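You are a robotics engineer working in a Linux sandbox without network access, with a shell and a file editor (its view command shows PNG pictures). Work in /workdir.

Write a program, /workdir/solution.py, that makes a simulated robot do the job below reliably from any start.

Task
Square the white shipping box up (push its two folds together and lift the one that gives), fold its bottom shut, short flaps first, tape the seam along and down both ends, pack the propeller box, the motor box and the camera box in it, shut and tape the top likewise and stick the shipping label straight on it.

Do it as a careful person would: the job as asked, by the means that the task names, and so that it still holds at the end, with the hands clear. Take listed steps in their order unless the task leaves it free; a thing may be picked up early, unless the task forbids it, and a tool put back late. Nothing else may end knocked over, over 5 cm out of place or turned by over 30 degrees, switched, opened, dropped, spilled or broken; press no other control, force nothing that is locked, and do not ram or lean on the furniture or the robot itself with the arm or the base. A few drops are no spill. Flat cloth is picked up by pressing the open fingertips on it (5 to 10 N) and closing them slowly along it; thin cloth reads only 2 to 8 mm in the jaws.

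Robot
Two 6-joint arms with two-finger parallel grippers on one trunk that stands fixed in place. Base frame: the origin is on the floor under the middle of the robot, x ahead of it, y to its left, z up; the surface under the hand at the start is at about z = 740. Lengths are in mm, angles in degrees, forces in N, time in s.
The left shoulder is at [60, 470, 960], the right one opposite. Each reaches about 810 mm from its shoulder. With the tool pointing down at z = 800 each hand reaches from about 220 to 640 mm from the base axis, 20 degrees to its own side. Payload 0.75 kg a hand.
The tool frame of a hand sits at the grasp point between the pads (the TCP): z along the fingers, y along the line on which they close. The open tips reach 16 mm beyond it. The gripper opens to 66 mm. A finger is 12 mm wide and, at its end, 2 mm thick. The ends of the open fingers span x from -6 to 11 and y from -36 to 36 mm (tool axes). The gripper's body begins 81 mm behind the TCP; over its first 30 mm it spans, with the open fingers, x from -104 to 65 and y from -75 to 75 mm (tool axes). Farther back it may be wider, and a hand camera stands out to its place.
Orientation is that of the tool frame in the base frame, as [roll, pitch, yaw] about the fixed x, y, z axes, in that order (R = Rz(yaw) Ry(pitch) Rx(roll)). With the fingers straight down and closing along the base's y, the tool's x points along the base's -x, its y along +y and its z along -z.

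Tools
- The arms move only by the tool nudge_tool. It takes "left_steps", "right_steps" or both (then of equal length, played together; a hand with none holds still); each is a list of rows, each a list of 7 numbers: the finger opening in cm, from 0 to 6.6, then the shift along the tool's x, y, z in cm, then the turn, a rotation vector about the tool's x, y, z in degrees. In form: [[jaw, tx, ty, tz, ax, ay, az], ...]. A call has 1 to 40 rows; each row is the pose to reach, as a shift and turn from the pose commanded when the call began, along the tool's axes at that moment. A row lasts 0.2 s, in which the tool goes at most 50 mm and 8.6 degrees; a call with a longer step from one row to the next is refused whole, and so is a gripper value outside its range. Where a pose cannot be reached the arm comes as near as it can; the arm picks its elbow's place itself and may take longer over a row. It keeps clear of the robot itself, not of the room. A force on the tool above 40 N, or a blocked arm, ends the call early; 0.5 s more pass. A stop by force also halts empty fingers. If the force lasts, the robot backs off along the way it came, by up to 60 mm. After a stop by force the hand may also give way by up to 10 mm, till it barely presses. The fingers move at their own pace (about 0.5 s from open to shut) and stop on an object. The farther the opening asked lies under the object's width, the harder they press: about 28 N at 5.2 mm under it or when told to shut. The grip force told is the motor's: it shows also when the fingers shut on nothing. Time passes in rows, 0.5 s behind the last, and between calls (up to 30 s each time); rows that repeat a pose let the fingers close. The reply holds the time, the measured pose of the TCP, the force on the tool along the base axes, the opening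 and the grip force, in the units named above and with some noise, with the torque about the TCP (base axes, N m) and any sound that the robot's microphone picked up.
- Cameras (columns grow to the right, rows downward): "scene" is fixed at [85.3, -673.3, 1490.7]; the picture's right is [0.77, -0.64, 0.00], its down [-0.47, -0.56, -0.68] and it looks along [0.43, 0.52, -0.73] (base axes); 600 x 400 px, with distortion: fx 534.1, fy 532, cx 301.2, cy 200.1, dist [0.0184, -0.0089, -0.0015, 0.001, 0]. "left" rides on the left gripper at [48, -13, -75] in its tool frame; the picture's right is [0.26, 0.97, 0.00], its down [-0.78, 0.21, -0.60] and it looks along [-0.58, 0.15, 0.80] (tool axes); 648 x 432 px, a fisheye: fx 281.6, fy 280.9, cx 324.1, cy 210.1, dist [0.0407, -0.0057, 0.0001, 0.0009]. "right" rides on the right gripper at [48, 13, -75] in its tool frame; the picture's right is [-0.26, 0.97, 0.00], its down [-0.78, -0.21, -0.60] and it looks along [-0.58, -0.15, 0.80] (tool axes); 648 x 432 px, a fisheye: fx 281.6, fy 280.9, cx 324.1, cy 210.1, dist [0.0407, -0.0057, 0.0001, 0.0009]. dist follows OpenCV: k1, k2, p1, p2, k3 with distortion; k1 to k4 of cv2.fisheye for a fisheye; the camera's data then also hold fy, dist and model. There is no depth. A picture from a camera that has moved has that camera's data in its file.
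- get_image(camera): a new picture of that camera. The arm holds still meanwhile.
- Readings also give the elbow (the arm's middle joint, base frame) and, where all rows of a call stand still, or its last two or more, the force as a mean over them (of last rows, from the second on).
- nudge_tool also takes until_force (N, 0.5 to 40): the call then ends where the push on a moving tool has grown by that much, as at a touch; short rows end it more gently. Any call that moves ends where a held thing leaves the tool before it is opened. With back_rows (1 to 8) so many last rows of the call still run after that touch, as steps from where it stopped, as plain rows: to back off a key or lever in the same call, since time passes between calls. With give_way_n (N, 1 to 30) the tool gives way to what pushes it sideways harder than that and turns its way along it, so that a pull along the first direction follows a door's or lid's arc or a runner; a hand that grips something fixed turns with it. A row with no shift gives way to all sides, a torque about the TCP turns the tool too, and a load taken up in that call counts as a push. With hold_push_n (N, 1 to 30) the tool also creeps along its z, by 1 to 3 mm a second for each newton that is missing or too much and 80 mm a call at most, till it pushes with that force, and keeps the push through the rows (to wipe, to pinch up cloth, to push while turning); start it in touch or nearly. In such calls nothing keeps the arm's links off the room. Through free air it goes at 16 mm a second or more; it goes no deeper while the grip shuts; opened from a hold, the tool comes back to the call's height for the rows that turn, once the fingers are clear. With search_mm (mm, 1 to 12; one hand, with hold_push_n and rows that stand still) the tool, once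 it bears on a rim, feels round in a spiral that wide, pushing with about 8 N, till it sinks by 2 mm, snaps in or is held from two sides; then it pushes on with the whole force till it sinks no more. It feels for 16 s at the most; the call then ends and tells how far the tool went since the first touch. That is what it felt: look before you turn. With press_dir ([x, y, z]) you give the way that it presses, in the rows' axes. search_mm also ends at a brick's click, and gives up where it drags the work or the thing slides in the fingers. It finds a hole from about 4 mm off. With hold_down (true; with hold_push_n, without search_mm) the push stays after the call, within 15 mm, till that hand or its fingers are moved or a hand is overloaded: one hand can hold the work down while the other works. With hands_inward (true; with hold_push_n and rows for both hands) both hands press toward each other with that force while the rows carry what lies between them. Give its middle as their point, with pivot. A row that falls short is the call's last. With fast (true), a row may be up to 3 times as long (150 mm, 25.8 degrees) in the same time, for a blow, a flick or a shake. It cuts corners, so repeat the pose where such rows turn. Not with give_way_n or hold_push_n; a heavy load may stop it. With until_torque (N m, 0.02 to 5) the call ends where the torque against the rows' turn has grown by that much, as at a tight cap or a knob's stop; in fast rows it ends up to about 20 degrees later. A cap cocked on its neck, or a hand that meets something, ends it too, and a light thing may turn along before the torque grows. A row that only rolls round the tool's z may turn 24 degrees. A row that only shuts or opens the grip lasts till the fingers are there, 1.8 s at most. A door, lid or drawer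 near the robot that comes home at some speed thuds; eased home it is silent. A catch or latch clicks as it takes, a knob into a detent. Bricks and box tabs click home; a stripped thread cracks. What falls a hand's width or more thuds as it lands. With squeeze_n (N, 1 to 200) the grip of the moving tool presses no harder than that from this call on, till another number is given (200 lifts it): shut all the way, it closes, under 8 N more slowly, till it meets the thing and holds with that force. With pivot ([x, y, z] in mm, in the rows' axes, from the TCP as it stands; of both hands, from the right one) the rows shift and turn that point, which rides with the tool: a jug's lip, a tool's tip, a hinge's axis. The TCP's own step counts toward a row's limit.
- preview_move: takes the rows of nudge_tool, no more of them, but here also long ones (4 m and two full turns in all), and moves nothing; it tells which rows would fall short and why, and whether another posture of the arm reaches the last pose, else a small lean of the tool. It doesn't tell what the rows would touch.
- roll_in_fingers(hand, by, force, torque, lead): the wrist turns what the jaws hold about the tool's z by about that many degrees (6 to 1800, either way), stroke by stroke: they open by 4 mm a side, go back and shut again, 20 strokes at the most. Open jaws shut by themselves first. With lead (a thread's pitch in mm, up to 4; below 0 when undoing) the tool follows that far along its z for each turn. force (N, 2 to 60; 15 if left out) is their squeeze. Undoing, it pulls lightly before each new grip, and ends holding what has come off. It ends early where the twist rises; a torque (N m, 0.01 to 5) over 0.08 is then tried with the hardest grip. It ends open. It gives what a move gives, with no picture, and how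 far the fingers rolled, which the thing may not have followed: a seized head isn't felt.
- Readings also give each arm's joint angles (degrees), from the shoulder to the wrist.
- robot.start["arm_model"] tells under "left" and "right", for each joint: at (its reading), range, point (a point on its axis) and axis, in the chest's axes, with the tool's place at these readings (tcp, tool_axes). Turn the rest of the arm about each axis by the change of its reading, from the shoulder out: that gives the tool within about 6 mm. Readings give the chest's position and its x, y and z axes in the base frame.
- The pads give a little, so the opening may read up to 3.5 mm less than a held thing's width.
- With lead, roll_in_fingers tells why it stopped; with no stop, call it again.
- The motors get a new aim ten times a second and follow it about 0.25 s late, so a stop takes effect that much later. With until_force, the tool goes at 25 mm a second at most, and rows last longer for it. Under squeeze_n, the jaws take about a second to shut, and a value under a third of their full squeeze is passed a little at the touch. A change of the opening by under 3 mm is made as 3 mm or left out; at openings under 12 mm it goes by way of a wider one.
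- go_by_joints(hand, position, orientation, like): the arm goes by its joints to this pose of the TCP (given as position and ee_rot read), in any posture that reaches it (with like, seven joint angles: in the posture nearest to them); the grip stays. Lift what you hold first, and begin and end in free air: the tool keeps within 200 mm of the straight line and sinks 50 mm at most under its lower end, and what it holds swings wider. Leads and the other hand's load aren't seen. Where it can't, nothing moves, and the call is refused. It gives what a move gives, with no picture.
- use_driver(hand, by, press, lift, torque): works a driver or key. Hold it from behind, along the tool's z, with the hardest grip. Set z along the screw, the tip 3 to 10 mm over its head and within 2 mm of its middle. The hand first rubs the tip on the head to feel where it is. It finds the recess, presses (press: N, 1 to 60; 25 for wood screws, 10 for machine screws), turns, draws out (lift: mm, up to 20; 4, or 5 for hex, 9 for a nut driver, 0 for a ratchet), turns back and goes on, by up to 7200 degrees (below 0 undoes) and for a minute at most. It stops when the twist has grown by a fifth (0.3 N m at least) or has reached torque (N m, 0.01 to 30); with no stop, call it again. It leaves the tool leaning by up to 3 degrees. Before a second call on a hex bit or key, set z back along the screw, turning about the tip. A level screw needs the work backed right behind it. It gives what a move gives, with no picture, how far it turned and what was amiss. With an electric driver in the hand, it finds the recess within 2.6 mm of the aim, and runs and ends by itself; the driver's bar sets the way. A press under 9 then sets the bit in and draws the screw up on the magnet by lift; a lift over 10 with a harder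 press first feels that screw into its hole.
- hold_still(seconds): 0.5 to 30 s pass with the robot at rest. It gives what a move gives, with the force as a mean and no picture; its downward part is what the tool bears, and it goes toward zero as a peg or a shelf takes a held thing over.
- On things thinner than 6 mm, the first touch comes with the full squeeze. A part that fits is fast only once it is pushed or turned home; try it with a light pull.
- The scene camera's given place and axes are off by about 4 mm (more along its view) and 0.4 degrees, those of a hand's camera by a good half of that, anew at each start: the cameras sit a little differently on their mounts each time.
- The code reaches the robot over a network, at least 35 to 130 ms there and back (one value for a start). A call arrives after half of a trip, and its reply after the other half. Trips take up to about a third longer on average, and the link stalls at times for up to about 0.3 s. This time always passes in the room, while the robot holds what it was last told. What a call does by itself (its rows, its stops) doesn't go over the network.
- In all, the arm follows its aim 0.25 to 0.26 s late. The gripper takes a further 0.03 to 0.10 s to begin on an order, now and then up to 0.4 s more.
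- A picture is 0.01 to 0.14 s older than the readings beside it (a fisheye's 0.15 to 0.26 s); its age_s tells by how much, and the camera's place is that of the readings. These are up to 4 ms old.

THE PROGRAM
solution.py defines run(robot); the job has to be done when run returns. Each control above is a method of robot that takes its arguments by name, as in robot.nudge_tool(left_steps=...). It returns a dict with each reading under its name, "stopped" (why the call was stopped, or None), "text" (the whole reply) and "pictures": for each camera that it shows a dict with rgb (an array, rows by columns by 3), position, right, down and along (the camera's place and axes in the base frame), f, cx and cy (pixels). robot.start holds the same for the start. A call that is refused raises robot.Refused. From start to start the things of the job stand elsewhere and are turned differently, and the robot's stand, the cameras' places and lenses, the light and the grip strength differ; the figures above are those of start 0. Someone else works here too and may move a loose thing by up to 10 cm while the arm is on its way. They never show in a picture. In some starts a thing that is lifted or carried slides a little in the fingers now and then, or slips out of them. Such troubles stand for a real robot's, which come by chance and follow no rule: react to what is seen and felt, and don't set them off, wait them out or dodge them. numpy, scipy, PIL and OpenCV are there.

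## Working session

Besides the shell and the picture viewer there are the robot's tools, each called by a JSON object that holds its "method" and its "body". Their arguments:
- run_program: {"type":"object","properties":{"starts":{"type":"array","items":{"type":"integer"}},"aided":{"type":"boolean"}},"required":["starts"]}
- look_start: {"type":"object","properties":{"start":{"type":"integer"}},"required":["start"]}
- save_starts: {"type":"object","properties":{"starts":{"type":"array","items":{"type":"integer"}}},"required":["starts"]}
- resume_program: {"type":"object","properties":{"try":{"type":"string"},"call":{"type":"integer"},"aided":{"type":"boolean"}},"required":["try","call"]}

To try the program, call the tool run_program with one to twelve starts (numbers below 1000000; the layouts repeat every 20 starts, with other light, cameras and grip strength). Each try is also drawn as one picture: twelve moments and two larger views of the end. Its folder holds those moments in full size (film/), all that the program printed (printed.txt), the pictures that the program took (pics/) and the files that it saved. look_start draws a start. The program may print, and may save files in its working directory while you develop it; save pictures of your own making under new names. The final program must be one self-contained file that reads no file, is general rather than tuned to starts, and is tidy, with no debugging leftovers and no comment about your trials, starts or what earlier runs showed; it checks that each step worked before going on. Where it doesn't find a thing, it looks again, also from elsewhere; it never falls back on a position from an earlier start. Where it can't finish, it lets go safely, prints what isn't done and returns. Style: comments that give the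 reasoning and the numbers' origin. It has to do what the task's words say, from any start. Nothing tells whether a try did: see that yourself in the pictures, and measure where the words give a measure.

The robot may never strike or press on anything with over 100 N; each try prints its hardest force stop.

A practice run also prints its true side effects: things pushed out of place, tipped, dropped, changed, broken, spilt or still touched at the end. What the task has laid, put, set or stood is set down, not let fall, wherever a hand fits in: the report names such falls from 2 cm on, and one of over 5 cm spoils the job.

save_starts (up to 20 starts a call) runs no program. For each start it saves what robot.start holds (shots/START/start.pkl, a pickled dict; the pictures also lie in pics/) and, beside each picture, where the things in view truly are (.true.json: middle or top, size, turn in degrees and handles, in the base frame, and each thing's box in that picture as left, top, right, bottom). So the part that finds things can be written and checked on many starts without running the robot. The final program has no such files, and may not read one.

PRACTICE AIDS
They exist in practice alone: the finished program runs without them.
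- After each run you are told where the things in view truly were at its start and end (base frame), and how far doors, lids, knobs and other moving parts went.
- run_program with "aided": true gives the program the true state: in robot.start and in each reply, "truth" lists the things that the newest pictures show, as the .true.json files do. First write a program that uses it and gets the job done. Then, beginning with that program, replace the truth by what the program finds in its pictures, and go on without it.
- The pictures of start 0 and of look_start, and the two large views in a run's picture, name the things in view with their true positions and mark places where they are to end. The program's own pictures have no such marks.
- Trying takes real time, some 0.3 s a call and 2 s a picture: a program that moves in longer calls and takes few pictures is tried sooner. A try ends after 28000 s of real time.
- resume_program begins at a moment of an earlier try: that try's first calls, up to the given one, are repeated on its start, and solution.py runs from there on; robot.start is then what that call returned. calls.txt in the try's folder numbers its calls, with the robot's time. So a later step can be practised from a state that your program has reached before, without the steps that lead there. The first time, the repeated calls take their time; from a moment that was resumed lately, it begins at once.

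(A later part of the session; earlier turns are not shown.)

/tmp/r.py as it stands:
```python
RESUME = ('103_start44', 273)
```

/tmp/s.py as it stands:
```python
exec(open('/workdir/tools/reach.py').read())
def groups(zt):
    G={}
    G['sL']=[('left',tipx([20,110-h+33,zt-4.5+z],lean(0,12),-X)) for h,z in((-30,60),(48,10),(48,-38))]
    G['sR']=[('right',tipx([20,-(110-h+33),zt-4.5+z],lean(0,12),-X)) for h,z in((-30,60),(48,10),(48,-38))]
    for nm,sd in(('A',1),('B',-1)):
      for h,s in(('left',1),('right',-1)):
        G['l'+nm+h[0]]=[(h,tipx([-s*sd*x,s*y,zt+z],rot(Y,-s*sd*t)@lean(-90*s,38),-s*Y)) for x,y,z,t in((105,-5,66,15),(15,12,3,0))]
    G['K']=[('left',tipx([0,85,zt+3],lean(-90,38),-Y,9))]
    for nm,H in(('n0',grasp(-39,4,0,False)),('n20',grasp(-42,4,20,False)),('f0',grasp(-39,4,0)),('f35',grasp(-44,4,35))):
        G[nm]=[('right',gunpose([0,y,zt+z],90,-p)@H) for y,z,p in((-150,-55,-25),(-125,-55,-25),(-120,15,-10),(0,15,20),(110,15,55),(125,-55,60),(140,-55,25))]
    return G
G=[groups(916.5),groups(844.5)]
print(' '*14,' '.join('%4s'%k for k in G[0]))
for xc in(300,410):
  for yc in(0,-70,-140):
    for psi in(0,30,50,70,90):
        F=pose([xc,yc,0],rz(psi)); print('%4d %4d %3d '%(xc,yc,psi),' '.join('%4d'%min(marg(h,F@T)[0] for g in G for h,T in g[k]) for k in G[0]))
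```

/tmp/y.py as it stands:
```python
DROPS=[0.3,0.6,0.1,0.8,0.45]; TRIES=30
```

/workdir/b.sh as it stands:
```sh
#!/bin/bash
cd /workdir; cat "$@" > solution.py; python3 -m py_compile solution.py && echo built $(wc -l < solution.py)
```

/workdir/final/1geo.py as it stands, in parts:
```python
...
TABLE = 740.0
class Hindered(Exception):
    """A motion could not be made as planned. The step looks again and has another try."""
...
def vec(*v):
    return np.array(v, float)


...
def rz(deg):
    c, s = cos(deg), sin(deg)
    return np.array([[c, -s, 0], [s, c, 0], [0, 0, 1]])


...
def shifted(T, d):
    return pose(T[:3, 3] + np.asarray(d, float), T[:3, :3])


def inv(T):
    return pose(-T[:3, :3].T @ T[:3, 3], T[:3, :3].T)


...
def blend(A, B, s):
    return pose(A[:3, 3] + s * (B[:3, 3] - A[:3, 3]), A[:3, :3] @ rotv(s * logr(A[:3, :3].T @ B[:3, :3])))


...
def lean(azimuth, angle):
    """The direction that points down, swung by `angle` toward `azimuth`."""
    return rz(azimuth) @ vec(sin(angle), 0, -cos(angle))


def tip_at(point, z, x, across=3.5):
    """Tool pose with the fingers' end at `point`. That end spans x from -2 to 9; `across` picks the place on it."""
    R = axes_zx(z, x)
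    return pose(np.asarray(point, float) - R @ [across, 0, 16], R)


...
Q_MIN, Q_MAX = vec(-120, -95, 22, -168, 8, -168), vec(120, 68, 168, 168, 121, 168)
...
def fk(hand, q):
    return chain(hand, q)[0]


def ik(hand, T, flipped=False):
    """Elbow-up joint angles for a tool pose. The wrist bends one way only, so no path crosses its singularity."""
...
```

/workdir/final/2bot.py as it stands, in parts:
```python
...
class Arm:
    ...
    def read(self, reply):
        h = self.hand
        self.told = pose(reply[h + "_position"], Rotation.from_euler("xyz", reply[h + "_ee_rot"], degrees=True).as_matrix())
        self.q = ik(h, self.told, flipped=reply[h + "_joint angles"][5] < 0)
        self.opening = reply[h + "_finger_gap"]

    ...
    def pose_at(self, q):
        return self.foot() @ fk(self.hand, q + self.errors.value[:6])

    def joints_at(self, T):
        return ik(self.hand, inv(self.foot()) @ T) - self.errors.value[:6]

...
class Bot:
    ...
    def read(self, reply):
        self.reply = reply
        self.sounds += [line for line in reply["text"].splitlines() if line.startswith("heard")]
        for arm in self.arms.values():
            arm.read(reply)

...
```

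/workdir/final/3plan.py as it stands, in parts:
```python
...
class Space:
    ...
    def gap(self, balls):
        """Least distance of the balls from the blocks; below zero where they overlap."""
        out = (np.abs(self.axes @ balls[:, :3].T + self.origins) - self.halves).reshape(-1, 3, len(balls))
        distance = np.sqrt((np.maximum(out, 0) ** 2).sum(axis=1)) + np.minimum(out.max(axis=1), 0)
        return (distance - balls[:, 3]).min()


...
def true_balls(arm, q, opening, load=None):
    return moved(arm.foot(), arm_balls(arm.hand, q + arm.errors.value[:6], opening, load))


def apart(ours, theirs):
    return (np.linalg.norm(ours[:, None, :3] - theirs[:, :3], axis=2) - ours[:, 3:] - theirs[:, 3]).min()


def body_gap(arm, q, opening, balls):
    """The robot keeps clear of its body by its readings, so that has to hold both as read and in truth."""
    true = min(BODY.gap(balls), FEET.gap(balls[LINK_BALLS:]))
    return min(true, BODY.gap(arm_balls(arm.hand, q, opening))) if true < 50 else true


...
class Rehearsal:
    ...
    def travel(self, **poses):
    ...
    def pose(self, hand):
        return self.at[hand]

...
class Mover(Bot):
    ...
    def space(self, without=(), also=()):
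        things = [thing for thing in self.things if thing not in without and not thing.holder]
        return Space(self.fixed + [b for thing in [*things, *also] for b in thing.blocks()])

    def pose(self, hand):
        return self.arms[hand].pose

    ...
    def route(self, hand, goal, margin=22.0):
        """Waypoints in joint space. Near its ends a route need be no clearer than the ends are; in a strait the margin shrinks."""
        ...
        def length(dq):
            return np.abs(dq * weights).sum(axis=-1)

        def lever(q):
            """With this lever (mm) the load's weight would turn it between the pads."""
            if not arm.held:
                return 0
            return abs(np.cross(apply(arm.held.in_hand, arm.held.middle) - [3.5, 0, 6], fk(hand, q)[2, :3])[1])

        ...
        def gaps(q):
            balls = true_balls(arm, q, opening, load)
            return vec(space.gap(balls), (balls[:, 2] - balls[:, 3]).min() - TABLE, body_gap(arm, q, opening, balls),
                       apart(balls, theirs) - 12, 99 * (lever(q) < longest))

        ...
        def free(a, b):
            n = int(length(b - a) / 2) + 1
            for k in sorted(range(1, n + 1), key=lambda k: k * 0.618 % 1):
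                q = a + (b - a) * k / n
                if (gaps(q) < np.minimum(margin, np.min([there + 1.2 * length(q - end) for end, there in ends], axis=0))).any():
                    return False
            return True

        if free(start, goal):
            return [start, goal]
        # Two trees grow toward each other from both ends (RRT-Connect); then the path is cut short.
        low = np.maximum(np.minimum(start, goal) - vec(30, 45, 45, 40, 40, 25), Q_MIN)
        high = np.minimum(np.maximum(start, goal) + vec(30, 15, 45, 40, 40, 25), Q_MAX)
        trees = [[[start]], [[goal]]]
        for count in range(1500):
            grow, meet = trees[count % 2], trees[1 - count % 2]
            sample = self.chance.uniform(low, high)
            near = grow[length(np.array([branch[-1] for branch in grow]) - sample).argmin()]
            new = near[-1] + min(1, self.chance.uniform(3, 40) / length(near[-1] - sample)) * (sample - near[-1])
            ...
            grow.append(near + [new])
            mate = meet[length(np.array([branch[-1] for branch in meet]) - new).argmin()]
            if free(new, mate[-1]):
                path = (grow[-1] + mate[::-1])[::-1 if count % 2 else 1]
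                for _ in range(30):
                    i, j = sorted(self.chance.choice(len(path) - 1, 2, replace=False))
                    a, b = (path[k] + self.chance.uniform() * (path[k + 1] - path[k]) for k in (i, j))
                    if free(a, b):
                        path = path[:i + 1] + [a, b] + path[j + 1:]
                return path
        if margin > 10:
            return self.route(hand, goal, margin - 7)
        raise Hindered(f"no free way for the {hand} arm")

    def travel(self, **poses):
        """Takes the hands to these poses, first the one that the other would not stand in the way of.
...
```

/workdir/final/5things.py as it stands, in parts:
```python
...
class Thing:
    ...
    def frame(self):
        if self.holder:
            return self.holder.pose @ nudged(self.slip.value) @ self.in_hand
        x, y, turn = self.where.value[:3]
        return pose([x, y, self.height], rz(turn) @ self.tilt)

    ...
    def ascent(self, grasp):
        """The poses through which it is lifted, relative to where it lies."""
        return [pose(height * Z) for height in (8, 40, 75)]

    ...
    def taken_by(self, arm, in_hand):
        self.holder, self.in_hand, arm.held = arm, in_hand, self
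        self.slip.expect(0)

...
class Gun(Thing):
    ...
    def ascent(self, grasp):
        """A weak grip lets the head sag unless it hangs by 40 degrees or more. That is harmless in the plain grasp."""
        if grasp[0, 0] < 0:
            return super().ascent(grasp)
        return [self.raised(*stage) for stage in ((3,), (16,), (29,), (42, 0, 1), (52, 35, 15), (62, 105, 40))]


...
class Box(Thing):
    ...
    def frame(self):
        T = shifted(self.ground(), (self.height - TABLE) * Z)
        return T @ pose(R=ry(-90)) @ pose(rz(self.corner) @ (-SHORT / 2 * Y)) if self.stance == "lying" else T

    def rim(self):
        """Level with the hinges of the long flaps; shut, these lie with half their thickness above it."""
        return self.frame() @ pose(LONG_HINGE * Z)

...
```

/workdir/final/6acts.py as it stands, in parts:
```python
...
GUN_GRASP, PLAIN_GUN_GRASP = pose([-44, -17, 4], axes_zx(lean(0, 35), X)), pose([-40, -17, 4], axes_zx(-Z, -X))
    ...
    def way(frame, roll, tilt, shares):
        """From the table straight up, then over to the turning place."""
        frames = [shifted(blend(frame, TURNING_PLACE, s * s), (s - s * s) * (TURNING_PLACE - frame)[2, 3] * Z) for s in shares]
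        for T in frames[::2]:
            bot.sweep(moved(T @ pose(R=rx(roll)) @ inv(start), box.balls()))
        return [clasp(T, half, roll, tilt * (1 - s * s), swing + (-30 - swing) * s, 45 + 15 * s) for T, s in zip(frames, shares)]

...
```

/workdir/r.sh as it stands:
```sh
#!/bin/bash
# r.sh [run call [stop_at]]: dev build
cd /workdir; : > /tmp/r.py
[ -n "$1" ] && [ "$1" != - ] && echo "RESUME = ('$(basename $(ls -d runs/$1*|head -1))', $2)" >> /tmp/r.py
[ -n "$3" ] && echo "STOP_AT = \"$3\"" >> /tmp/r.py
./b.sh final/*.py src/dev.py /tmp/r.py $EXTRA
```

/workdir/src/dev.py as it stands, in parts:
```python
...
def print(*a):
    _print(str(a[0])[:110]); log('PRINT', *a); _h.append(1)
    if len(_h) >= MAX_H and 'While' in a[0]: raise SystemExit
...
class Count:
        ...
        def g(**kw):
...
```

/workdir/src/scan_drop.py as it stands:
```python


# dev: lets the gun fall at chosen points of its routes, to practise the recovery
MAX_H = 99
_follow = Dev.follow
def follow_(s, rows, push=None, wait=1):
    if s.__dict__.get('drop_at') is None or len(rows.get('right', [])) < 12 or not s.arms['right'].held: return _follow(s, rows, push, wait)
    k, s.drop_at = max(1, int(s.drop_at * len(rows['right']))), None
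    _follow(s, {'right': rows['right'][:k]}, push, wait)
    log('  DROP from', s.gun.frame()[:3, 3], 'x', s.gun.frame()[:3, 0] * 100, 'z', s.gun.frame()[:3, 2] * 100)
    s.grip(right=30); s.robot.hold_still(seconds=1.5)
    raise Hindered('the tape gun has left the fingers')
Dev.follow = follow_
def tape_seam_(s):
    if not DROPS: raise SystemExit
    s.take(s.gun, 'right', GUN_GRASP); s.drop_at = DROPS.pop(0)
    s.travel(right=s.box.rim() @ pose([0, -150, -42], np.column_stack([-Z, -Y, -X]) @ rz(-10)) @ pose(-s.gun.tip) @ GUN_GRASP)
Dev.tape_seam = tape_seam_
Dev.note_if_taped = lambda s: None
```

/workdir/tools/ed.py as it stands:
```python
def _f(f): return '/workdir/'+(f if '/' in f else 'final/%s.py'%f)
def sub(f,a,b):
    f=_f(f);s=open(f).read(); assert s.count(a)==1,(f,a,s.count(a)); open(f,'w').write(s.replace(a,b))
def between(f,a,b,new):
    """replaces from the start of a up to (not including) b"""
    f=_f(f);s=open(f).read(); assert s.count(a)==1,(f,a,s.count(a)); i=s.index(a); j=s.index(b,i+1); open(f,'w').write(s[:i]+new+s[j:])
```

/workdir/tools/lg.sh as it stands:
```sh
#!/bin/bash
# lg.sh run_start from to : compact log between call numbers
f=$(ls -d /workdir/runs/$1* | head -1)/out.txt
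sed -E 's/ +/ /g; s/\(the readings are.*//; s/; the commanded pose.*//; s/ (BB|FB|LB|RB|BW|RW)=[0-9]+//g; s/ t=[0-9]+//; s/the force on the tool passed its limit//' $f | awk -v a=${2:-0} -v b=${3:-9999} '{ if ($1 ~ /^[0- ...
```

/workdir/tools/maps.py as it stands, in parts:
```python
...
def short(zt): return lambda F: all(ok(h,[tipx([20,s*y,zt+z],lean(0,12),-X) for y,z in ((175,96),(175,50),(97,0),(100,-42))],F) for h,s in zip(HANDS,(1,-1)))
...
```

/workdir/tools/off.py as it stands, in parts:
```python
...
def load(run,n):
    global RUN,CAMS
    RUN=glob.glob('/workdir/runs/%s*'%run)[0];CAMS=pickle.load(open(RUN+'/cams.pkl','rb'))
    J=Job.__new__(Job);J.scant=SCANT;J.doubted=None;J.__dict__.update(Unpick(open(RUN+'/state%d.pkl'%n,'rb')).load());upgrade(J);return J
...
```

```bash
cd /workdir && grep -n "def ik" -A32 final/1geo.py; sed -n 1,58p final/2bot.py; sed -n 1,94p final/3plan.py
```

```text
183:def ik(hand, T, flipped=False):
184-    """Elbow-up joint angles for a tool pose. The wrist bends one way only, so no path crosses its singularity."""
185-    w = T[:3, 3] - T[:3, 2] * HAND - SHOULDER[hand]
186-    q1 = np.degrees(np.arctan2(w[1], w[0]))
187-    d, a = np.linalg.norm(w), np.linalg.norm(UPPER)
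188-    bend = np.arccos(np.clip((d * d - a * a - FORE ** 2) / (2 * a * FORE), -1, 1))
189-    lean = np.arctan2(np.hypot(w[0], w[1]), w[2]) - np.arctan2(FORE * np.sin(bend), a + FORE * np.cos(bend))
190-    off = np.arctan2(UPPER[0], UPPER[2])
191-    q2, q3 = np.degrees(lean - off), np.degrees(bend + off)
192-    W = (rz(q1) @ ry(q2 + q3)).T @ T[:3, :3]
193-    sign = -1 if flipped else 1
194-    q4 = np.degrees(np.arctan2(sign * W[1, 2], sign * W[0, 2]))
195-    q5 = sign * np.degrees(np.arccos(np.clip(W[2, 2], -1, 1)))
196-    V = (rz(q4) @ ry(q5)).T @ W
197-    return vec(q1, q2, q3, q4, q5, np.degrees(np.arctan2(V[1, 0], V[0, 0])))


# A joint comes to rest short of its command: by its friction in the way it last turned, and by what its soft
# drive yields to a torque. Both were measured on the arms (degrees; degrees per N m).
FRICTION = vec(0.15, 0.5, 0.42, 0.19, 0.26, 0.2)
FRICTION_PER_NM = vec(0, 0.088, 0, 0, 0, 0)
YIELD_PER_NM = vec(0.3, 0.205, 0.085, 0.54, 0.25, 1.1)
OPEN = 66.0


def joint_torques(points, axes, at, force, last=5):
    """Torques (N m) that a force at a point puts on the joints up to `last`."""
    torques = np.einsum("ij,ij->i", np.cross(at - points, force), axes) / 1000
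    torques[last + 1:] = 0
    return torques


class Arm:
    """One arm. `q` are its joints as read; poses are true ones, corrected by the errors that the pictures showed."""

    def __init__(self, hand):
        self.hand = hand
        # Zero errors of the six joints, then the shift and the tilt of the arm's foot (it dips a little forward).
        self.errors = Unknown([1, 1, 1, 3, 3, 3, 4, 4, 3, 0.3, 0.3], [0] * 9 + [0.1, 0.4])
        self.q = self.told = self.opening = self.cmd = self.goal = self.held = None
        self.way, self.trim, self.push = np.zeros(6), np.zeros(6), np.zeros(3)
        self.jaw = self.jaw_sent = OPEN

    def read(self, reply):
        h = self.hand
        self.told = pose(reply[h + "_position"], Rotation.from_euler("xyz", reply[h + "_ee_rot"], degrees=True).as_matrix())
        self.q = ik(h, self.told, flipped=reply[h + "_joint angles"][5] < 0)
        self.opening = reply[h + "_finger_gap"]

    def foot(self):
        errors, shoulder = self.errors.value, SHOULDER[self.hand]
        R = rotv([errors[9], errors[10], 0])
        return pose(shoulder + errors[6:9] - R @ shoulder, R)

    def pose_at(self, q):
        return self.foot() @ fk(self.hand, q + self.errors.value[:6])

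    def joints_at(self, T):
        return ik(self.hand, inv(self.foot()) @ T) - self.errors.value[:6]

    @property
    def pose(self):
        return self.pose_at(self.q)

    def command(self, q, before, push):
        """The pose to command so that the joints come from `before` to q and press with `push` there."""
        self.way = np.where(np.abs(q - before) > 0.03, np.sign(q - before), self.way)
        T, points, axes = chain(self.hand, q)
        weights = [((points[1] + points[2]) / 2, 0.8, 1), ((points[2] + points[3]) / 2, 0.7, 2), (apply(T, [-12, 0, -110]), 0.9, 5)]
        tip = apply(T, [3.5, 0, 16])
        if self.held:
            weights.append((apply(T @ self.held.in_hand, self.held.middle), self.held.mass, 5))
            tip = apply(T @ self.held.in_hand, self.held.tip)


# ---------------------------------------------------------------------------------------------------------------
# Keeping clear. Things are blocks, the arms and what they hold are balls (x, y, z, radius).


def block(centre, size, R=None):
    return pose(centre, R), np.asarray(size, float) / 2


def moved(T, balls):
    return np.column_stack([apply(T, balls[:, :3]), balls[:, 3]])


def fill(blocks):
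    """Balls that fill the blocks."""
    balls = []
    for T, half in blocks:
        r = half.min()
        spots = [np.linspace(r - h, h - r, int(np.ceil((h - r) / max(r, 19))) + 1) for h in half]
        balls += [[*apply(T, p), 1.15 * r] for p in itertools.product(*spots)]
    return np.array(balls)


class Space:
    def __init__(self, blocks):
        back = np.array([inv(T)[:3] for T, _ in blocks])
        self.axes, self.origins = back[:, :, :3].reshape(-1, 3), back[:, :, 3].reshape(-1, 1)
        self.halves = np.array([half for _, half in blocks]).reshape(-1, 1)

    def gap(self, balls):
        """Least distance of the balls from the blocks; below zero where they overlap."""
        out = (np.abs(self.axes @ balls[:, :3].T + self.origins) - self.halves).reshape(-1, 3, len(balls))
        distance = np.sqrt((np.maximum(out, 0) ** 2).sum(axis=1)) + np.minimum(out.max(axis=1), 0)
        return (distance - balls[:, 3]).min()


# The robot's plate, which overhangs the table, and the mast on it; and the feet of the arms.
BODY = Space([block([-115, 0, 783], [600, 1400, 100]), block([-260, 0, 1300], [150, 200, 1000])])
FEET = Space([block(SHOULDER[h] - 50 * Z, [150, 150, 200]) for h in HANDS])
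# In tool axes: the jaws' rail, their motor, the camera, the counterweight on the other side, the wrist; one finger.
HAND_BALLS = np.array([(0, y, -89, 24) for y in range(-56, 57, 28)] + [
    (-13, 0, -122, 35), (55, 13, -82, 18), (55, -13, -82, 18), (-50, 0, -120, 25), (-97, -22, -118, 30),
    (-97, 22, -118, 30), (-5, 0, -165, 38), (0, 0, -205, 38)], float)
FINGER_BALLS = np.array([(3, 2, 11, 5), (2, 5, -2, 9), (1, 9, -22, 16), (0, 13, -48, 25)], float)
LINK_RADIUS, LINK_BALLS, REACH = 36.0, 11, 603.0


def arm_balls(hand, q, opening, load=None):
    """Balls on upper arm and forearm, then on the hand's body, then on the fingers and on the load (in tool axes)."""
    T, points, _ = chain(hand, q)
    along = np.linspace(0, 1, 7)[:, None]
    links = np.vstack([points[1] + along[2:] * (points[2] - points[1]), points[2] + along[1:] * (points[3] - points[2])])
    finger = FINGER_BALLS + [0, opening / 2, 0, 0]
    local = np.vstack([HAND_BALLS, finger, finger * [1, -1, 1, 1]] + ([] if load is None else [load]))
    return np.vstack([np.column_stack([links, np.full(LINK_BALLS, LINK_RADIUS)]), moved(T, local)])


def true_balls(arm, q, opening, load=None):
    return moved(arm.foot(), arm_balls(arm.hand, q + arm.errors.value[:6], opening, load))


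def apart(ours, theirs):
    return (np.linalg.norm(ours[:, None, :3] - theirs[:, :3], axis=2) - ours[:, 3:] - theirs[:, 3]).min()


def body_gap(arm, q, opening, balls):
    """The robot keeps clear of its body by its readings, so that has to hold both as read and in truth."""
    true = min(BODY.gap(balls), FEET.gap(balls[LINK_BALLS:]))
    return min(true, BODY.gap(arm_balls(arm.hand, q, opening))) if true < 50 else true


class Cramped(Exception):
    """A rehearsed action has too little room."""


class Rehearsal:
    """Takes the same orders as the real bot but moves nothing: it finds the least room (mm) that an action would have."""

    def __init__(self, arms, space, need):
        self.arms, self.space, self.need, self.room = arms, space, need, np.inf
        self.jaw, self.load = {h: OPEN for h in HANDS}, {h: None for h in HANDS}
        self.at, self.q, self.balls, self.swept = {}, {}, {}, []

    def limit(self, room):
        self.room = min(self.room, room)
        if self.room <= self.need:
            raise Cramped

    def travel(self, **poses):
        for h, T in poses.items():
            arm = self.arms[h]
            q = arm.joints_at(T)
            stretch = REACH - np.linalg.norm(T[:3, 3] - HAND * T[:3, 2] - SHOULDER[h])
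```

```bash
cd /workdir && cat > /tmp/e.py <<'EOF'
exec(open('/workdir/tools/ed.py').read())
sub('3plan','''        if free(start, goal):
            return [start, goal]
''','''        def sagging(path):
            """A load is carried as low as it may be, so that it does not fall far if it slips out."""
            if not arm.held or not arm.held.mass:
                return path
            path = [a + (b - a) * s for a, b in zip(path, path[1:]) for s in np.linspace(0, 1, int(length(b - a) / 20) + 2)[:-1]] + [goal]
            for k in [*range(1, len(path) - 1)] * 12:
                T = shifted(fk(hand, path[k]), -20 * Z)
                q = np.clip(ik(hand, T), Q_MIN, Q_MAX)
                if gap(fk(hand, q), T)[0] < 1 and length(q - path[k]) < 10 and gaps(q)[1] > min(there[1] for _, there in ends) \\
                        and free(path[k - 1], q) and free(q, path[k + 1]):
                    path[k] = q
            return path

        if free(start, goal):
            return sagging([start, goal])
''')
sub('3plan','''                        path = path[:i + 1] + [a, b] + path[j + 1:]
                return path
''','''                        path = path[:i + 1] + [a, b] + path[j + 1:]
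                return sagging(path)
''')
EOF
python3 /tmp/e.py; grep -n "^Q_MIN\|^Q_MAX" final/*.py; cat > /tmp/o3.py <<'EOF'
exec(open('/workdir/tools/off.py').read())
import time,re
for run in '103_start44','103_start46','103_start42','103_start45','088_start40':
  for m in list(re.finditer(r'STEP (\d+) tape the (bottom|top)',open(glob.glob('/workdir/runs/'+run)[0]+'/out.txt').read()))[:2]:
    J=load(run,int(m[1]));g=J.gun;arm=J.arms['right'];rim=J.box.rim()
    high=g.frame()@g.ascent(GUN_GRASP)[-1]@GUN_GRASP
    rol=lambda y,z,p: rim@pose([0,y,z],np.column_stack([-Z,-Y,-X])@rz(p))@pose(-g.tip)@GUN_GRASP
    g.taken_by(arm,inv(GUN_GRASP));arm.opening=22
    J.arms['left'].q=J.arms['left'].joints_at(rim@tip_at([0,85,3],lean(-90,38),Y,-2))
    for name,a,b in ('out',high,rol(-150,-42,-10)),('back',rol(134,110,25),high):
        if name=='back': J.arms['left'].q=J.arms['left'].joints_at(rim@tip_at([62,10,40],lean(180,48),X,-2))
        arm.q=arm.joints_at(a);t=time.time();p=J.route('right',arm.joints_at(b))
        B=[true_balls(arm,q,22,J.load('right')) for q in p]
        print(run[-2:],m[2][0],name,'%.1fs'%(time.time()-t),' '.join('%d,%d:%d/%d'%(*((arm.pose_at(q)@g.in_hand)[:2,3]/10),(b[:,2]-b[:,3]).min()-TABLE,10*(arm.pose_at(q)@g.in_hand)[2,2]) for q,b in zip(p,B)))
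EOF
python3 /tmp/o3.py
```

```text
final/1geo.py:158:Q_MIN, Q_MAX = vec(-120, -95, 22, -168, 8, -168), vec(120, 68, 168, 168, 121, 168)
44 b out 0.7s 44,-69:42/4 46,-66:48/5 46,-66:49/5 47,-66:57/5 47,-67:47/5 47,-67:44/5 48,-66:45/5 48,-66:45/5 48,-66:44/5 52,-61:45/5 53,-57:54/5 55,-51:53/5 57,-44:54/4 58,-37:55/3 57,-30:55/2 57,-24:57/1 55,-19:99/0 55,-19:118/0
44 b back 0.5s 25,2:271/0 25,1:238/0 25,1:238/0 25,0:257/0 30,-2:267/0 34,-6:263/0 37,-10:261/1 40,-14:263/2 42,-18:267/2 46,-24:232/3 49,-31:58/4 51,-39:46/4 52,-47:54/5 51,-55:42/5 48,-62:52/5 44,-69:42/4 44,-69:42/4
44 b out 0.8s 44,-69:42/4 40,-70:59/4 36,-70:56/4 38,-71:44/5 39,-73:52/5 39,-74:41/5 42,-74:134/5 46,-73:46/5 48,-71:41/4 52,-65:60/4 56,-57:60/3 58,-49:59/3 59,-41:60/2 59,-33:60/1 57,-26:60/0 55,-19:119/0 55,-19:118/0
44 b back 0.6s 25,2:271/0 25,2:210/0 29,-1:210/0 33,-5:218/0 36,-9:215/0 36,-9:215/0 36,-9:215/0 41,-14:245/2 46,-19:216/3 50,-26:167/3 52,-33:56/4 53,-40:46/4 53,-48:55/4 52,-55:46/4 50,-61:48/4 47,-65:53/4 44,-69:42/4
46 b out 0.9s 45,-68:42/4 45,-68:43/4 46,-65:47/5 47,-61:51/5 46,-61:49/5 48,-64:58/5 50,-67:48/4 52,-69:44/4 54,-71:60/3 56,-66:55/4 58,-61:55/4 60,-56:59/3 61,-51:67/3 61,-45:44/2 61,-40:61/1 61,-36:59/0 59,-29:51/0 56,-23:42/-1 54,-21:116/0 52,-19:118/0
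46 b back 0.5s 25,5:268/0 23,5:269/0 25,2:273/0 27,-1:276/0 28,-4:278/0 29,-8:280/1 34,-11:280/1 39,-14:279/2 45,-17:277/2 50,-22:275/3 50,-22:275/3 54,-29:272/3 56,-37:206/3 56,-45:191/2 55,-49:184/3 54,-52:138/3 53,-57:47/4 51,-61:57/4 48,-64:50/4 45,-68:44/4 45,-68:42/4
46 b out 0.9s 45,-68:42/4 45,-68:43/4 46,-65:45/4 47,-64:47/5 48,-64:48/5 48,-65:49/4 49,-65:41/4 51,-64:51/5 54,-64:47/5 56,-58:55/5 58,-52:46/4 59,-46:58/3 60,-40:52/2 60,-35:48/1 59,-31:43/0 58,-26:43/0 56,-23:42/-1 54,-21:116/0 52,-19:118/0
46 b back 0.5s 25,5:268/0 23,5:269/0 25,2:273/0 27,-1:276/0 28,-4:278/0 29,-8:280/1 34,-11:280/1 39,-14:279/2 45,-17:277/2 50,-22:275/3 50,-22:275/3 54,-29:272/3 56,-37:206/3 56,-45:192/2 55,-49:185/3 55,-53:138/3 53,-57:47/4 51,-61:58/4 48,-65:50/4 45,-68:45/4 45,-68:42/4
42 b out 0.6s 52,-61:42/4 52,-61:40/4 51,-59:31/5 47,-60:26/4 43,-62:23/4 43,-62:23/4 44,-62:26/4 44,-62:27/4 44,-62:44/5 44,-63:42/5 44,-64:42/5 44,-64:42/5 46,-65:43/5 49,-66:49/5 54,-60:53/5 57,-52:176/4 58,-47:282/4 58,-42:282/4 57,-37:283/3 57,-37:283/3 56,-36:283/2 55,-32:269/1 54,-29:250/0 52,-26:194/0 51,-24:160/0 50,-22:128/0 50,-21:118/0
42 b back 0.3s 24,5:265/0 24,5:265/0 24,1:269/0 24,-1:273/0 23,-6:278/1 22,-11:281/2 20,-16:284/3 20,-16:284/3 26,-15:283/3 32,-15:281/3 39,-16:279/3 46,-19:277/3 53,-23:275/3 54,-24:274/3 56,-26:273/3 59,-34:268/4 61,-42:262/5 61,-50:223/5 58,-59:54/5 55,-66:48/4 55,-66:48/4 52,-62:46/4 52,-61:42/4
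42 t out 1.4s 52,-61:42/4 53,-59:42/4 53,-57:45/4 52,-57:56/4 50,-57:49/4 48,-58:47/4 48,-54:207/5 48,-50:246/6 47,-45:278/5 45,-41:281/4 43,-37:284/3 40,-34:285/1 36,-30:285/0 37,-30:284/0 38,-30:145/0 38,-30:124/0 38,-30:124/0 42,-26:77/0 45,-24:49/0 47,-22:58/0 49,-22:84/0 50,-22:66/0 50,-24:44/0 50,-24:45/0
42 t back 0.8s 23,0:197/0 24,0:181/0 24,0:181/0 26,0:196/0 29,-2:276/0 30,-3:284/-1 30,-5:284/0 30,-5:284/0 36,-9:285/0 40,-15:285/1 45,-22:284/2 48,-30:283/3 49,-39:282/4 48,-45:266/3 48,-45:262/3 50,-47:214/4 50,-49:46/4 51,-51:53/4 52,-54:41/5 52,-56:48/5 52,-59:54/4 52,-61:42/4 52,-61:42/4
45 b out 0.7s 48,-53:42/4 48,-53:43/4 48,-53:46/4 48,-53:51/5 47,-51:53/5 47,-50:55/5 46,-49:56/5 46,-49:58/5 45,-47:58/5 45,-45:54/5 44,-44:47/5 47,-39:50/5 49,-35:59/4 52,-31:54/3 54,-26:45/1 56,-22:84/0 56,-18:96/0 54,-16:118/0
45 b back 0.5s 23,3:271/0 21,2:191/0 24,1:251/0 32,-3:272/0 36,-7:256/0 40,-11:261/0 44,-16:265/1 47,-22:230/2 48,-28:55/3 49,-34:43/3 50,-38:58/4 50,-42:53/4 50,-46:50/5 49,-50:46/5 48,-53:44/4 48,-53:42/4
45 t out 0.7s 48,-53:42/4 47,-49:54/5 47,-49:52/5 46,-49:48/5 45,-49:43/5 45,-52:60/5 44,-54:56/5 46,-56:60/4 51,-49:45/5 55,-41:58/4 58,-34:82/3 58,-31:54/2 58,-28:55/1 57,-25:81/1 57,-25:64/1 56,-21:105/0 54,-17:46/0 55,-16:45/0
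45 t back 0.6s 19,-5:197/0 19,-5:177/0 26,-8:183/0 31,-12:192/0 35,-17:183/0 38,-19:187/0 40,-21:189/1 42,-24:190/2 44,-27:170/3 46,-30:49/4 47,-34:47/5 48,-37:44/5 49,-41:60/5 49,-45:56/5 49,-49:51/5 49,-51:56/5 48,-53:42/4 48,-53:42/4
40 b out 0.9s 39,-69:42/4 39,-69:44/4 40,-68:47/4 40,-68:47/4 40,-67:48/5 41,-63:51/5 42,-60:54/5 42,-57:55/5 42,-53:57/5 45,-50:55/5 47,-47:42/3 48,-43:100/0 47,-40:205/-2 49,-37:194/0 50,-35:176/0 52,-31:122/0 53,-28:49/0 54,-25:57/0 54,-23:44/0 54,-23:43/0 52,-19:118/0
40 b back 0.6s 25,5:265/0 24,4:250/0 23,2:248/0 27,0:261/0 30,-3:257/0 34,-6:259/0 41,-12:266/0 46,-19:256/0 50,-28:209/1 52,-36:280/1 53,-45:281/2 53,-45:281/2 52,-51:236/3 50,-57:54/4 47,-62:57/4 43,-66:46/4 39,-69:42/4 39,-69:42/4
40 t out 0.8s 39,-70:42/4 39,-70:42/4 44,-65:49/5 47,-60:58/5 50,-54:47/5 50,-54:48/5 52,-49:100/5 53,-44:95/5 53,-44:56/5 53,-38:75/5 54,-33:56/4 54,-29:58/3 55,-24:99/1 56,-21:83/0 56,-20:97/0 56,-19:45/0
40 t back 0.5s 26,1:197/0 25,1:128/0 28,0:168/0 28,0:168/0 36,-6:197/0 43,-13:187/0 45,-16:192/0 49,-25:177/1 50,-35:45/2 50,-41:137/3 48,-46:140/3 46,-50:46/3 47,-54:56/3 47,-58:47/3 45,-62:58/4 42,-66:50/4 39,-69:45/4 39,-70:42/4
```

```bash
cd /workdir && python3 - <<'EOF'
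exec(open('/workdir/tools/ed.py').read())
between('3plan','''        def gaps(q):
            balls = true_balls(arm, q, opening, load)''','''    def travel(self, **poses):
        """Takes the hands''','''        def gaps(q):
            balls = true_balls(arm, q, opening, load)
            return vec(space.gap(balls), (balls[:, 2] - balls[:, 3]).min() - TABLE, body_gap(arm, q, opening, balls),
                       apart(balls, theirs) - 12, 99 * (lever(q) < longest))

        ends = [(q, gaps(q) - 1.5) for q in (start, goal)]

        def free(a, b):
            n = int(length(b - a) / 2) + 1
            for k in sorted(range(1, n + 1), key=lambda k: k * 0.618 % 1):
                q = a + (b - a) * k / n
                if (gaps(q) < np.minimum(margin, np.min([there + 1.2 * length(q - end) for end, there in ends], axis=0))).any():
                    return False
            return True

        def link(a, b):
            """A free way from a to b, or None. If it can, a load goes straight: swung high, it would fall far should it slip."""
            line = [ik(hand, blend(fk(hand, a), fk(hand, b), s)) for s in np.linspace(0, 1, int(length(b - a) / 15) + 2)[1:-1]]
            line = [a, *line, b]
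            smooth = all((Q_MIN < q).all() and (q < Q_MAX).all() for q in line[1:-1]) and np.abs(np.diff(line, axis=0)).max() < 60
            return next((way for way in [line] * bool(arm.held and smooth) + [[a, b]] if all(map(free, way, way[1:]))), None)

        path = link(start, goal)
        if path:
            return path
        # Two trees grow toward each other from both ends (RRT-Connect); then the path is cut short.
        low = np.maximum(np.minimum(start, goal) - vec(30, 45, 45, 40, 40, 25), Q_MIN)
        high = np.minimum(np.maximum(start, goal) + vec(30, 15, 45, 40, 40, 25), Q_MAX)
        trees = [[[start]], [[goal]]]
        for count in range(1500):
            grow, meet = trees[count % 2], trees[1 - count % 2]
            sample = self.chance.uniform(low, high)
            near = grow[length(np.array([branch[-1] for branch in grow]) - sample).argmin()]
            new = near[-1] + min(1, self.chance.uniform(3, 40) / length(near[-1] - sample)) * (sample - near[-1])
            if not free(near[-1], new):
                continue
            grow.append(near + [new])
            mate = meet[length(np.array([branch[-1] for branch in meet]) - new).argmin()]
            if free(new, mate[-1]):
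                path = (grow[-1] + mate[::-1])[::-1 if count % 2 else 1]
                for _ in range(60 if arm.held else 30):
                    i, j = sorted(self.chance.choice(len(path) - 1, 2, replace=False))
                    cut = link(*(path[k] + self.chance.uniform() * (path[k + 1] - path[k]) for k in (i, j)))
                    path = path[:i + 1] + cut + path[j + 1:] if cut else path
                return path
        if margin > 10:
            return self.route(hand, goal, margin - 7)
        raise Hindered(f"no free way for the {hand} arm")

''')
EOF
sed -i 's/for q,b in zip(p,B)))/for q,b in list(zip(p,B))[::max(1,len(p)\/\/9)]))/' /tmp/o3.py; python3 /tmp/o3.py
```

```text
44 b out 1.0s 44,-69:42/4 44,-66:60/4 45,-62:71/5 45,-60:77/5 46,-54:91/4 47,-48:102/4 48,-42:111/3 50,-36:115/2 51,-31:116/1 53,-27:118/0 55,-19:118/0
44 b back 0.7s 25,2:271/0 26,-4:255/0 28,-13:234/0 30,-24:202/0 32,-34:169/1 34,-39:152/1 35,-44:136/2 38,-53:105/3 40,-59:83/4 41,-61:77/4 42,-64:65/4 44,-69:45/4
44 b out 1.0s 44,-69:42/4 44,-67:48/4 45,-64:60/5 45,-60:72/5 46,-57:83/4 47,-49:100/4 49,-42:113/2 51,-35:122/1 53,-27:126/0 55,-20:130/0 55,-19:118/0
44 b back 0.8s 25,2:271/0 26,-1:259/0 29,-10:232/-1 32,-19:211/-2 34,-27:194/-1 36,-32:187/0 37,-35:181/0 39,-39:172/0 40,-44:154/1 42,-49:136/2 43,-54:118/3 45,-60:98/4 47,-65:78/4
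46 b out 0.8s 45,-68:42/4 47,-64:53/4 47,-64:60/4 47,-63:94/5 47,-60:118/5 47,-59:131/5 48,-55:144/5 48,-52:154/4 49,-45:166/3 50,-38:171/2 51,-32:171/0 52,-28:169/0 54,-20:161/0
46 b back 0.9s 25,5:268/0 22,0:277/-1 25,-8:281/-1 26,-13:283/-1 29,-22:250/-1 31,-28:224/0 33,-35:197/0 36,-41:167/1 38,-48:135/2 41,-54:102/3 44,-61:71/4 45,-64:53/4 45,-67:41/4
46 b out 0.8s 45,-68:42/4 46,-64:74/5 47,-61:124/5 47,-59:138/5 47,-55:151/5 48,-49:163/4 49,-44:170/3 50,-37:173/2 51,-31:171/0 52,-27:169/0 53,-24:166/0 52,-19:118/0
46 b back 0.9s 25,5:268/0 22,0:277/-1 25,-8:281/-1 26,-12:283/-1 29,-21:252/-1 31,-28:226/0 33,-35:198/0 36,-41:166/1 38,-48:134/2 41,-55:99/3 44,-61:69/4 45,-64:55/4 45,-67:41/4
42 b out 0.6s 52,-61:42/4 46,-61:27/4 45,-63:62/5 47,-64:123/5 49,-61:187/5 51,-55:271/4 52,-48:285/3 51,-36:237/0 50,-25:146/0
42 b back 0.7s 24,5:265/0 24,-1:273/0 34,-19:272/0 42,-32:281/1 47,-38:283/2 52,-45:277/3 54,-48:272/4 53,-54:160/5 53,-58:88/5 52,-61:42/4
42 t out 1.6s 52,-61:42/4 52,-60:47/4 50,-57:66/4 49,-55:78/3 47,-51:98/3 46,-48:117/2 46,-45:135/1 46,-42:146/0 46,-40:151/0 46,-36:170/0 50,-24:44/0
42 t back 0.4s 23,0:197/0 25,4:279/-1 29,1:280/0 35,-5:283/0 40,-10:283/0 56,-41:275/4 56,-44:263/5 55,-49:193/5 54,-55:122/5 53,-60:53/4 53,-60:51/4 52,-61:42/4
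45 b out 0.9s 48,-53:42/4 48,-51:52/4 48,-47:72/5 48,-44:86/4 49,-39:106/4 50,-34:123/3 51,-30:135/1 51,-28:142/1 54,-23:149/0 55,-17:152/0 55,-17:151/0 54,-16:118/0
45 b back 0.5s 23,3:271/0 29,-6:271/0 34,-15:241/0 36,-18:226/0 38,-21:210/0 39,-28:175/1 41,-34:142/2 42,-37:127/3 43,-40:112/3 46,-46:81/4 48,-51:56/5
45 t out 0.6s 48,-53:42/4 48,-51:50/4 49,-47:65/5 49,-44:80/5 50,-41:94/5 50,-36:112/4 53,-29:123/2 53,-28:121/1 55,-25:119/1 56,-22:117/0 56,-21:104/0 55,-17:45/0
45 t back 0.7s 19,-5:197/0 23,-6:196/0 26,-12:178/0 29,-19:148/0 31,-26:125/0 33,-31:108/0 36,-35:95/0 37,-38:87/0 39,-40:80/1 40,-42:73/2 43,-46:61/3 47,-51:49/4 48,-53:42/4
40 b out 0.8s 39,-69:42/4 39,-69:44/4 40,-64:56/5 41,-59:68/5 42,-55:79/4 43,-47:95/4 45,-40:105/2 47,-34:111/1 48,-31:113/1 48,-30:112/1 49,-27:115/0 51,-22:117/0 52,-19:118/0
40 b back 0.9s 25,5:265/0 25,3:266/0 27,-2:255/-1 27,-5:249/-1 29,-11:241/-2 30,-19:218/-2 31,-29:190/-2 33,-43:150/0 37,-57:101/2 38,-63:76/3 39,-69:42/4
40 t out 1.2s 39,-70:42/4 40,-67:48/4 42,-57:66/4 45,-48:80/3 48,-39:85/2 50,-32:86/1 53,-27:86/0 55,-22:86/0 56,-20:85/0
40 t back 0.9s 26,1:197/0 26,1:197/0 27,-8:172/-1 28,-16:153/-1 29,-27:131/-1 30,-37:113/0 32,-46:94/1 35,-56:73/3 37,-62:62/3 39,-70:44/4
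```

```bash
cd /workdir && sed -i 's/s.grip(right=30); s.robot.hold_still(seconds=1.5)/s.grip(right=34); s.grip(right=0)/' src/scan_drop.py && echo "DROPS=[0.35,0.65,0.15,0.9,0.5]; TRIES=30; MAX_H=12" > /tmp/y.py; EXTRA="src/scan_drop.py /tmp/y.py" ./r.sh 103_start44 273
```

```text
built 2547
```

{"method": "resume_program", "body": {"try": "103_start44", "call": 273, "aided": true}}

```text
start 44: the program ran to its end; ended at 673 s after 129 calls; force stops 0; side effects: none; picture: runs/109_start44/film.png
truly, at the start (base frame, mm): white shipping box middle [436.0, -221.0, 742.0], turned -79.0 degrees; propeller box middle [444.0, -9.0, 755.0], turned -91.0 degrees; white shipping box inside top [392.0, -229.0, 818.0], turned -79.0 degrees; motor box middle [323.0, -36.0, 760.0], turned -28.0 degrees; camera box middle [382.0, 144.0, 757.0], turned -2.0 degrees; shipping label middle [527.0, 34.0, 815.0], turned -80.0 degrees; white shipping box back bottom flap middle [376.0, -384.0, 751.0], turned to 0.0 degrees (shut 90.0, open 0.0); white shipping box back wall middle [464.0, -368.0, 751.0], turned to 178.0 degrees (shut 90.0, open 0.0); white shipping box right bottom flap middle [387.0, -418.0, 744.0], turned to -0.0 degrees (shut 90.0, open 0.0); label feeder middle [553.0, 38.0, 777.0], turned -80.0 degrees; white shipping box front bottom flap middle [349.0, -237.0, 742.0], turned to 0.0 degrees (shut 90.0, open 0.0); white shipping box right wall middle [470.0, -403.0, 744.0], turned to 2.0 degrees (shut 90.0, open 0.0); white shipping box left bottom flap middle [346.0, -202.0, 748.0], turned to 0.0 degrees (shut 90.0, open 0.0); white shipping box left wall middle [430.0, -186.0, 748.0], turned to 2.0 degrees (shut 90.0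, open 0.0); white shipping box back top flap middle [551.0, -352.0, 751.0], turned to 0.0 degrees (shut 90.0, open 0.0); white shipping box right top flap middle [554.0, -387.0, 744.0], turned to -0.0 degrees (shut 90.0, open 0.0)
truly, at the end (base frame, mm): white shipping box middle [328.0, -124.0, 866.0], turned -36.0 degrees; propeller box middle [353.0, 281.0, 755.0], turned 1.0 degrees; motor box middle [492.0, 277.0, 760.0], turned 0.0 degrees; camera box middle [382.0, 144.0, 757.0], turned -2.0 degrees; shipping label middle [527.0, 34.0, 815.0], turned -80.0 degrees; blue tape gun middle [419.0, -533.0, 767.0], turned 32.0 degrees; nose camera middle [331.0, 480.0, 750.0], turned -90.0 degrees; purple flight controller middle [330.0, 550.0, 745.0], turned -90.0 degrees; green clip-in battery middle [430.0, 447.0, 754.0], turned -90.0 degrees; top plate middle [433.0, 540.0, 747.0], turned -90.0 degrees; speed controller deck middle [375.0, 660.0, 752.0], turned -90.0 degrees
truly, parts that move: white shipping box back bottom flap turns from 90 (shut) to 0 (open) degrees: 0 at the start, 0 to 46.4 on the way, 46.4 at the end; white shipping box back wall turns from 90 (shut) to 0 (open) degrees: 178 at the start, 92.6 to 178 on the way, 92.6 at the end; white shipping box right bottom flap turns from 90 (shut) to 0 (open) degrees: -0 at the start, -0 to 91 on the way, 91 at the end; white shipping box front bottom flap turns from 90 (shut) to 0 (open) degrees: 0 at the start, 0 to 46.3 on the way, 46.3 at the end; white shipping box right wall turns from 90 (shut) to 0 (open) degrees: 2 at the start, 2 to 87.4 on the way, 87.4 at the end; white shipping box left bottom flap turns from 90 (shut) to 0 (open) degrees: 0 at the start, 0 to 90.7 on the way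, 90.7 at the end; white shipping box left wall turns from 90 (shut) to 0 (open) degrees: 2 at the start, 2 to 87.4 on the way, 87.4 at the end; white shipping box back top flap turns from 90 (shut) to 0 (open) degrees: 0 at the start, -0.8 to 0 on the way, -0.8 at the end
While trying to tape the bottom: the tape gun has left the fingers.
While trying to lay the tape gun ready: no room to heave the tape gun.
While trying to lay the tape gun ready: no room to heave the tape gun.
While trying to lay the tape gun ready: no room to heave the tape gun.
While trying to lay the tape gun ready: no room to heave the tape gun.
While trying to lay the tape gun ready: no room to heave the tape gun.
While trying to lay the tape gun ready: no room to heave the tape gun.
While trying to lay the tape gun ready: no room to heave the tape gun.
While trying to lay the tape gun ready: no room to heave the tape gun.
While trying to lay the tape gun ready: no room to heave the tape gun.
While trying to lay the tape gun ready: no room to heave the tape gun.
While trying to lay the tape gun ready: no room to heave the tape gun.
```

```bash
cd /workdir && W=150 tools/lg.sh 109_start44 | grep -v "look on flaps" | head -70
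```

```text
STEP 273 tape the bottom cpu=0
 273 pick tape g room 39 ()
 DROP from [ 471.3 -512.2 955. ] x [ 29.6 46.7 -83.3] z [-9.3 88.2 46.1]
PRINT While trying to tape the bottom: the tape gun has left the fingers.
 302 look tape gun hub [ 421. -530.8 767. ] 30.3 met 0.65 | off [2. 2.2 0. ] yaw 32.0 tilt 176
STEP 302 lay the tape gun ready cpu=2
 302 heave tape g room -45 (-80, 1, 0)
 heave room -45
 -45 right stretch [ 614. -687. 1018.]
 21 right q5 [ 614. -687. 1018.] [-21. 55. 11. -2. 114. 147.]
PRINT While trying to lay the tape gun ready: no room to heave the tape gun.
 312 look tape gun hub [ 421. -530.7 767. ] 30.3 met 0.73 | off [2. 2.3 0. ] yaw 32.0 tilt 176
STEP 312 lay the tape gun ready cpu=3
 312 heave tape g room -45 (-80, 1, 0)
 heave room -45
 -45 right stretch [ 614. -687. 1018.]
 21 right q5 [ 614. -687. 1018.] [-21. 55. 11. -2. 114. 147.]
PRINT While trying to lay the tape gun ready: no room to heave the tape gun.
 322 look tape gun hub [ 420.8 -530.6 767. ] 30.4 met 0.71 | off [1.8 2.4 0. ] yaw 32.0 tilt 176
STEP 322 lay the tape gun ready cpu=4
 322 heave tape g room -45 (-80, 1, 0)
 heave room -45
 -45 right stretch [ 614. -687. 1018.]
 21 right q5 [ 614. -687. 1018.] [-21. 55. 11. -2. 114. 147.]
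PRINT While trying to lay the tape gun ready: no room to heave the tape gun.
 332 look tape gun hub [ 420.8 -530.7 767. ] 30.4 met 0.71 | off [1.8 2.3 0. ] yaw 32.0 tilt 176
STEP 332 lay the tape gun ready cpu=5
 332 heave tape g room -45 (-80, 1, 0)
 heave room -45
 -45 right stretch [ 614. -687. 1018.]
 21 right q5 [ 614. -687. 1018.] [-21. 55. 11. -2. 114. 147.]
PRINT While trying to lay the tape gun ready: no room to heave the tape gun.
 342 look tape gun hub [ 420.8 -530.9 767. ] 30.5 met 0.69 | off [1.8 2.1 0. ] yaw 32.0 tilt 176
STEP 342 lay the tape gun ready cpu=6
 342 heave tape g room -45 (-80, 1, 0)
 heave room -45
 -45 right stretch [ 614. -687. 1018.]
 21 right q5 [ 614. -687. 1018.] [-21. 55. 11. -2. 114. 147.]
PRINT While trying to lay the tape gun ready: no room to heave the tape gun.
 352 look tape gun hub [ 420.9 -530.7 767. ] 30.3 met 0.71 | off [1.9 2.3 0. ] yaw 32.0 tilt 176
STEP 352 lay the tape gun ready cpu=7
 352 heave tape g room -45 (-80, 1, 0)
 heave room -45
 -45 right stretch [ 614. -687. 1018.]
 21 right q5 [ 614. -687. 1018.] [-21. 55. 11. -2. 114. 147.]
PRINT While trying to lay the tape gun ready: no room to heave the tape gun.
 362 look tape gun hub [ 420.8 -530.7 767. ] 30.4 met 0.70 | off [1.8 2.3 0. ] yaw 32.0 tilt 176
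STEP 362 lay the tape gun ready cpu=8
 362 heave tape g room -45 (-80, 1, 0)
 heave room -45
 -45 right stretch [ 614. -687. 1018.]
 21 right q5 [ 614. -687. 1018.] [-21. 55. 11. -2. 114. 147.]
PRINT While trying to lay the tape gun ready: no room to heave the tape gun.
 372 look tape gun hub [ 420.7 -530.8 767. ] 30.4 met 0.70 | off [1.7 2.2 0. ] yaw 32.0 tilt 176
STEP 372 lay the tape gun ready cpu=8
 372 heave tape g room -45 (-80, 1, 0)
 heave room -45
 -45 right stretch [ 614. -687. 1018.]
 21 right q5 [ 614. -687. 1018.] [-21. 55. 11. -2. 114. 147.]
PRINT While trying to lay the tape gun ready: no room to heave the tape gun.
 382 look tape gun hub [ 420.7 -530.8 767. ] 30.4 met 0.72 | off [1.7 2.2 0. ] yaw 32.0 tilt 176
STEP 382 lay the tape gun ready cpu=9
 382 heave tape g room -45 (-80, 1, 0)
 heave room -45
 -45 right stretch [ 614. -687. 1018.]
 21 right q5 [ 614. -687. 1018.] [-21. 55. 11. -2. 114. 147.]
PRINT While trying to lay the tape gun ready: no room to heave the tape gun.
 392 look tape gun hub [ 420.8 -530.7 767. ] 30.4 met 0.73 | off [1.8 2.3 0. ] yaw 32.0 tilt 176
STEP 392 lay the tape gun ready cpu=10
 392 heave tape g room -45 (-80, 1, 0)
```

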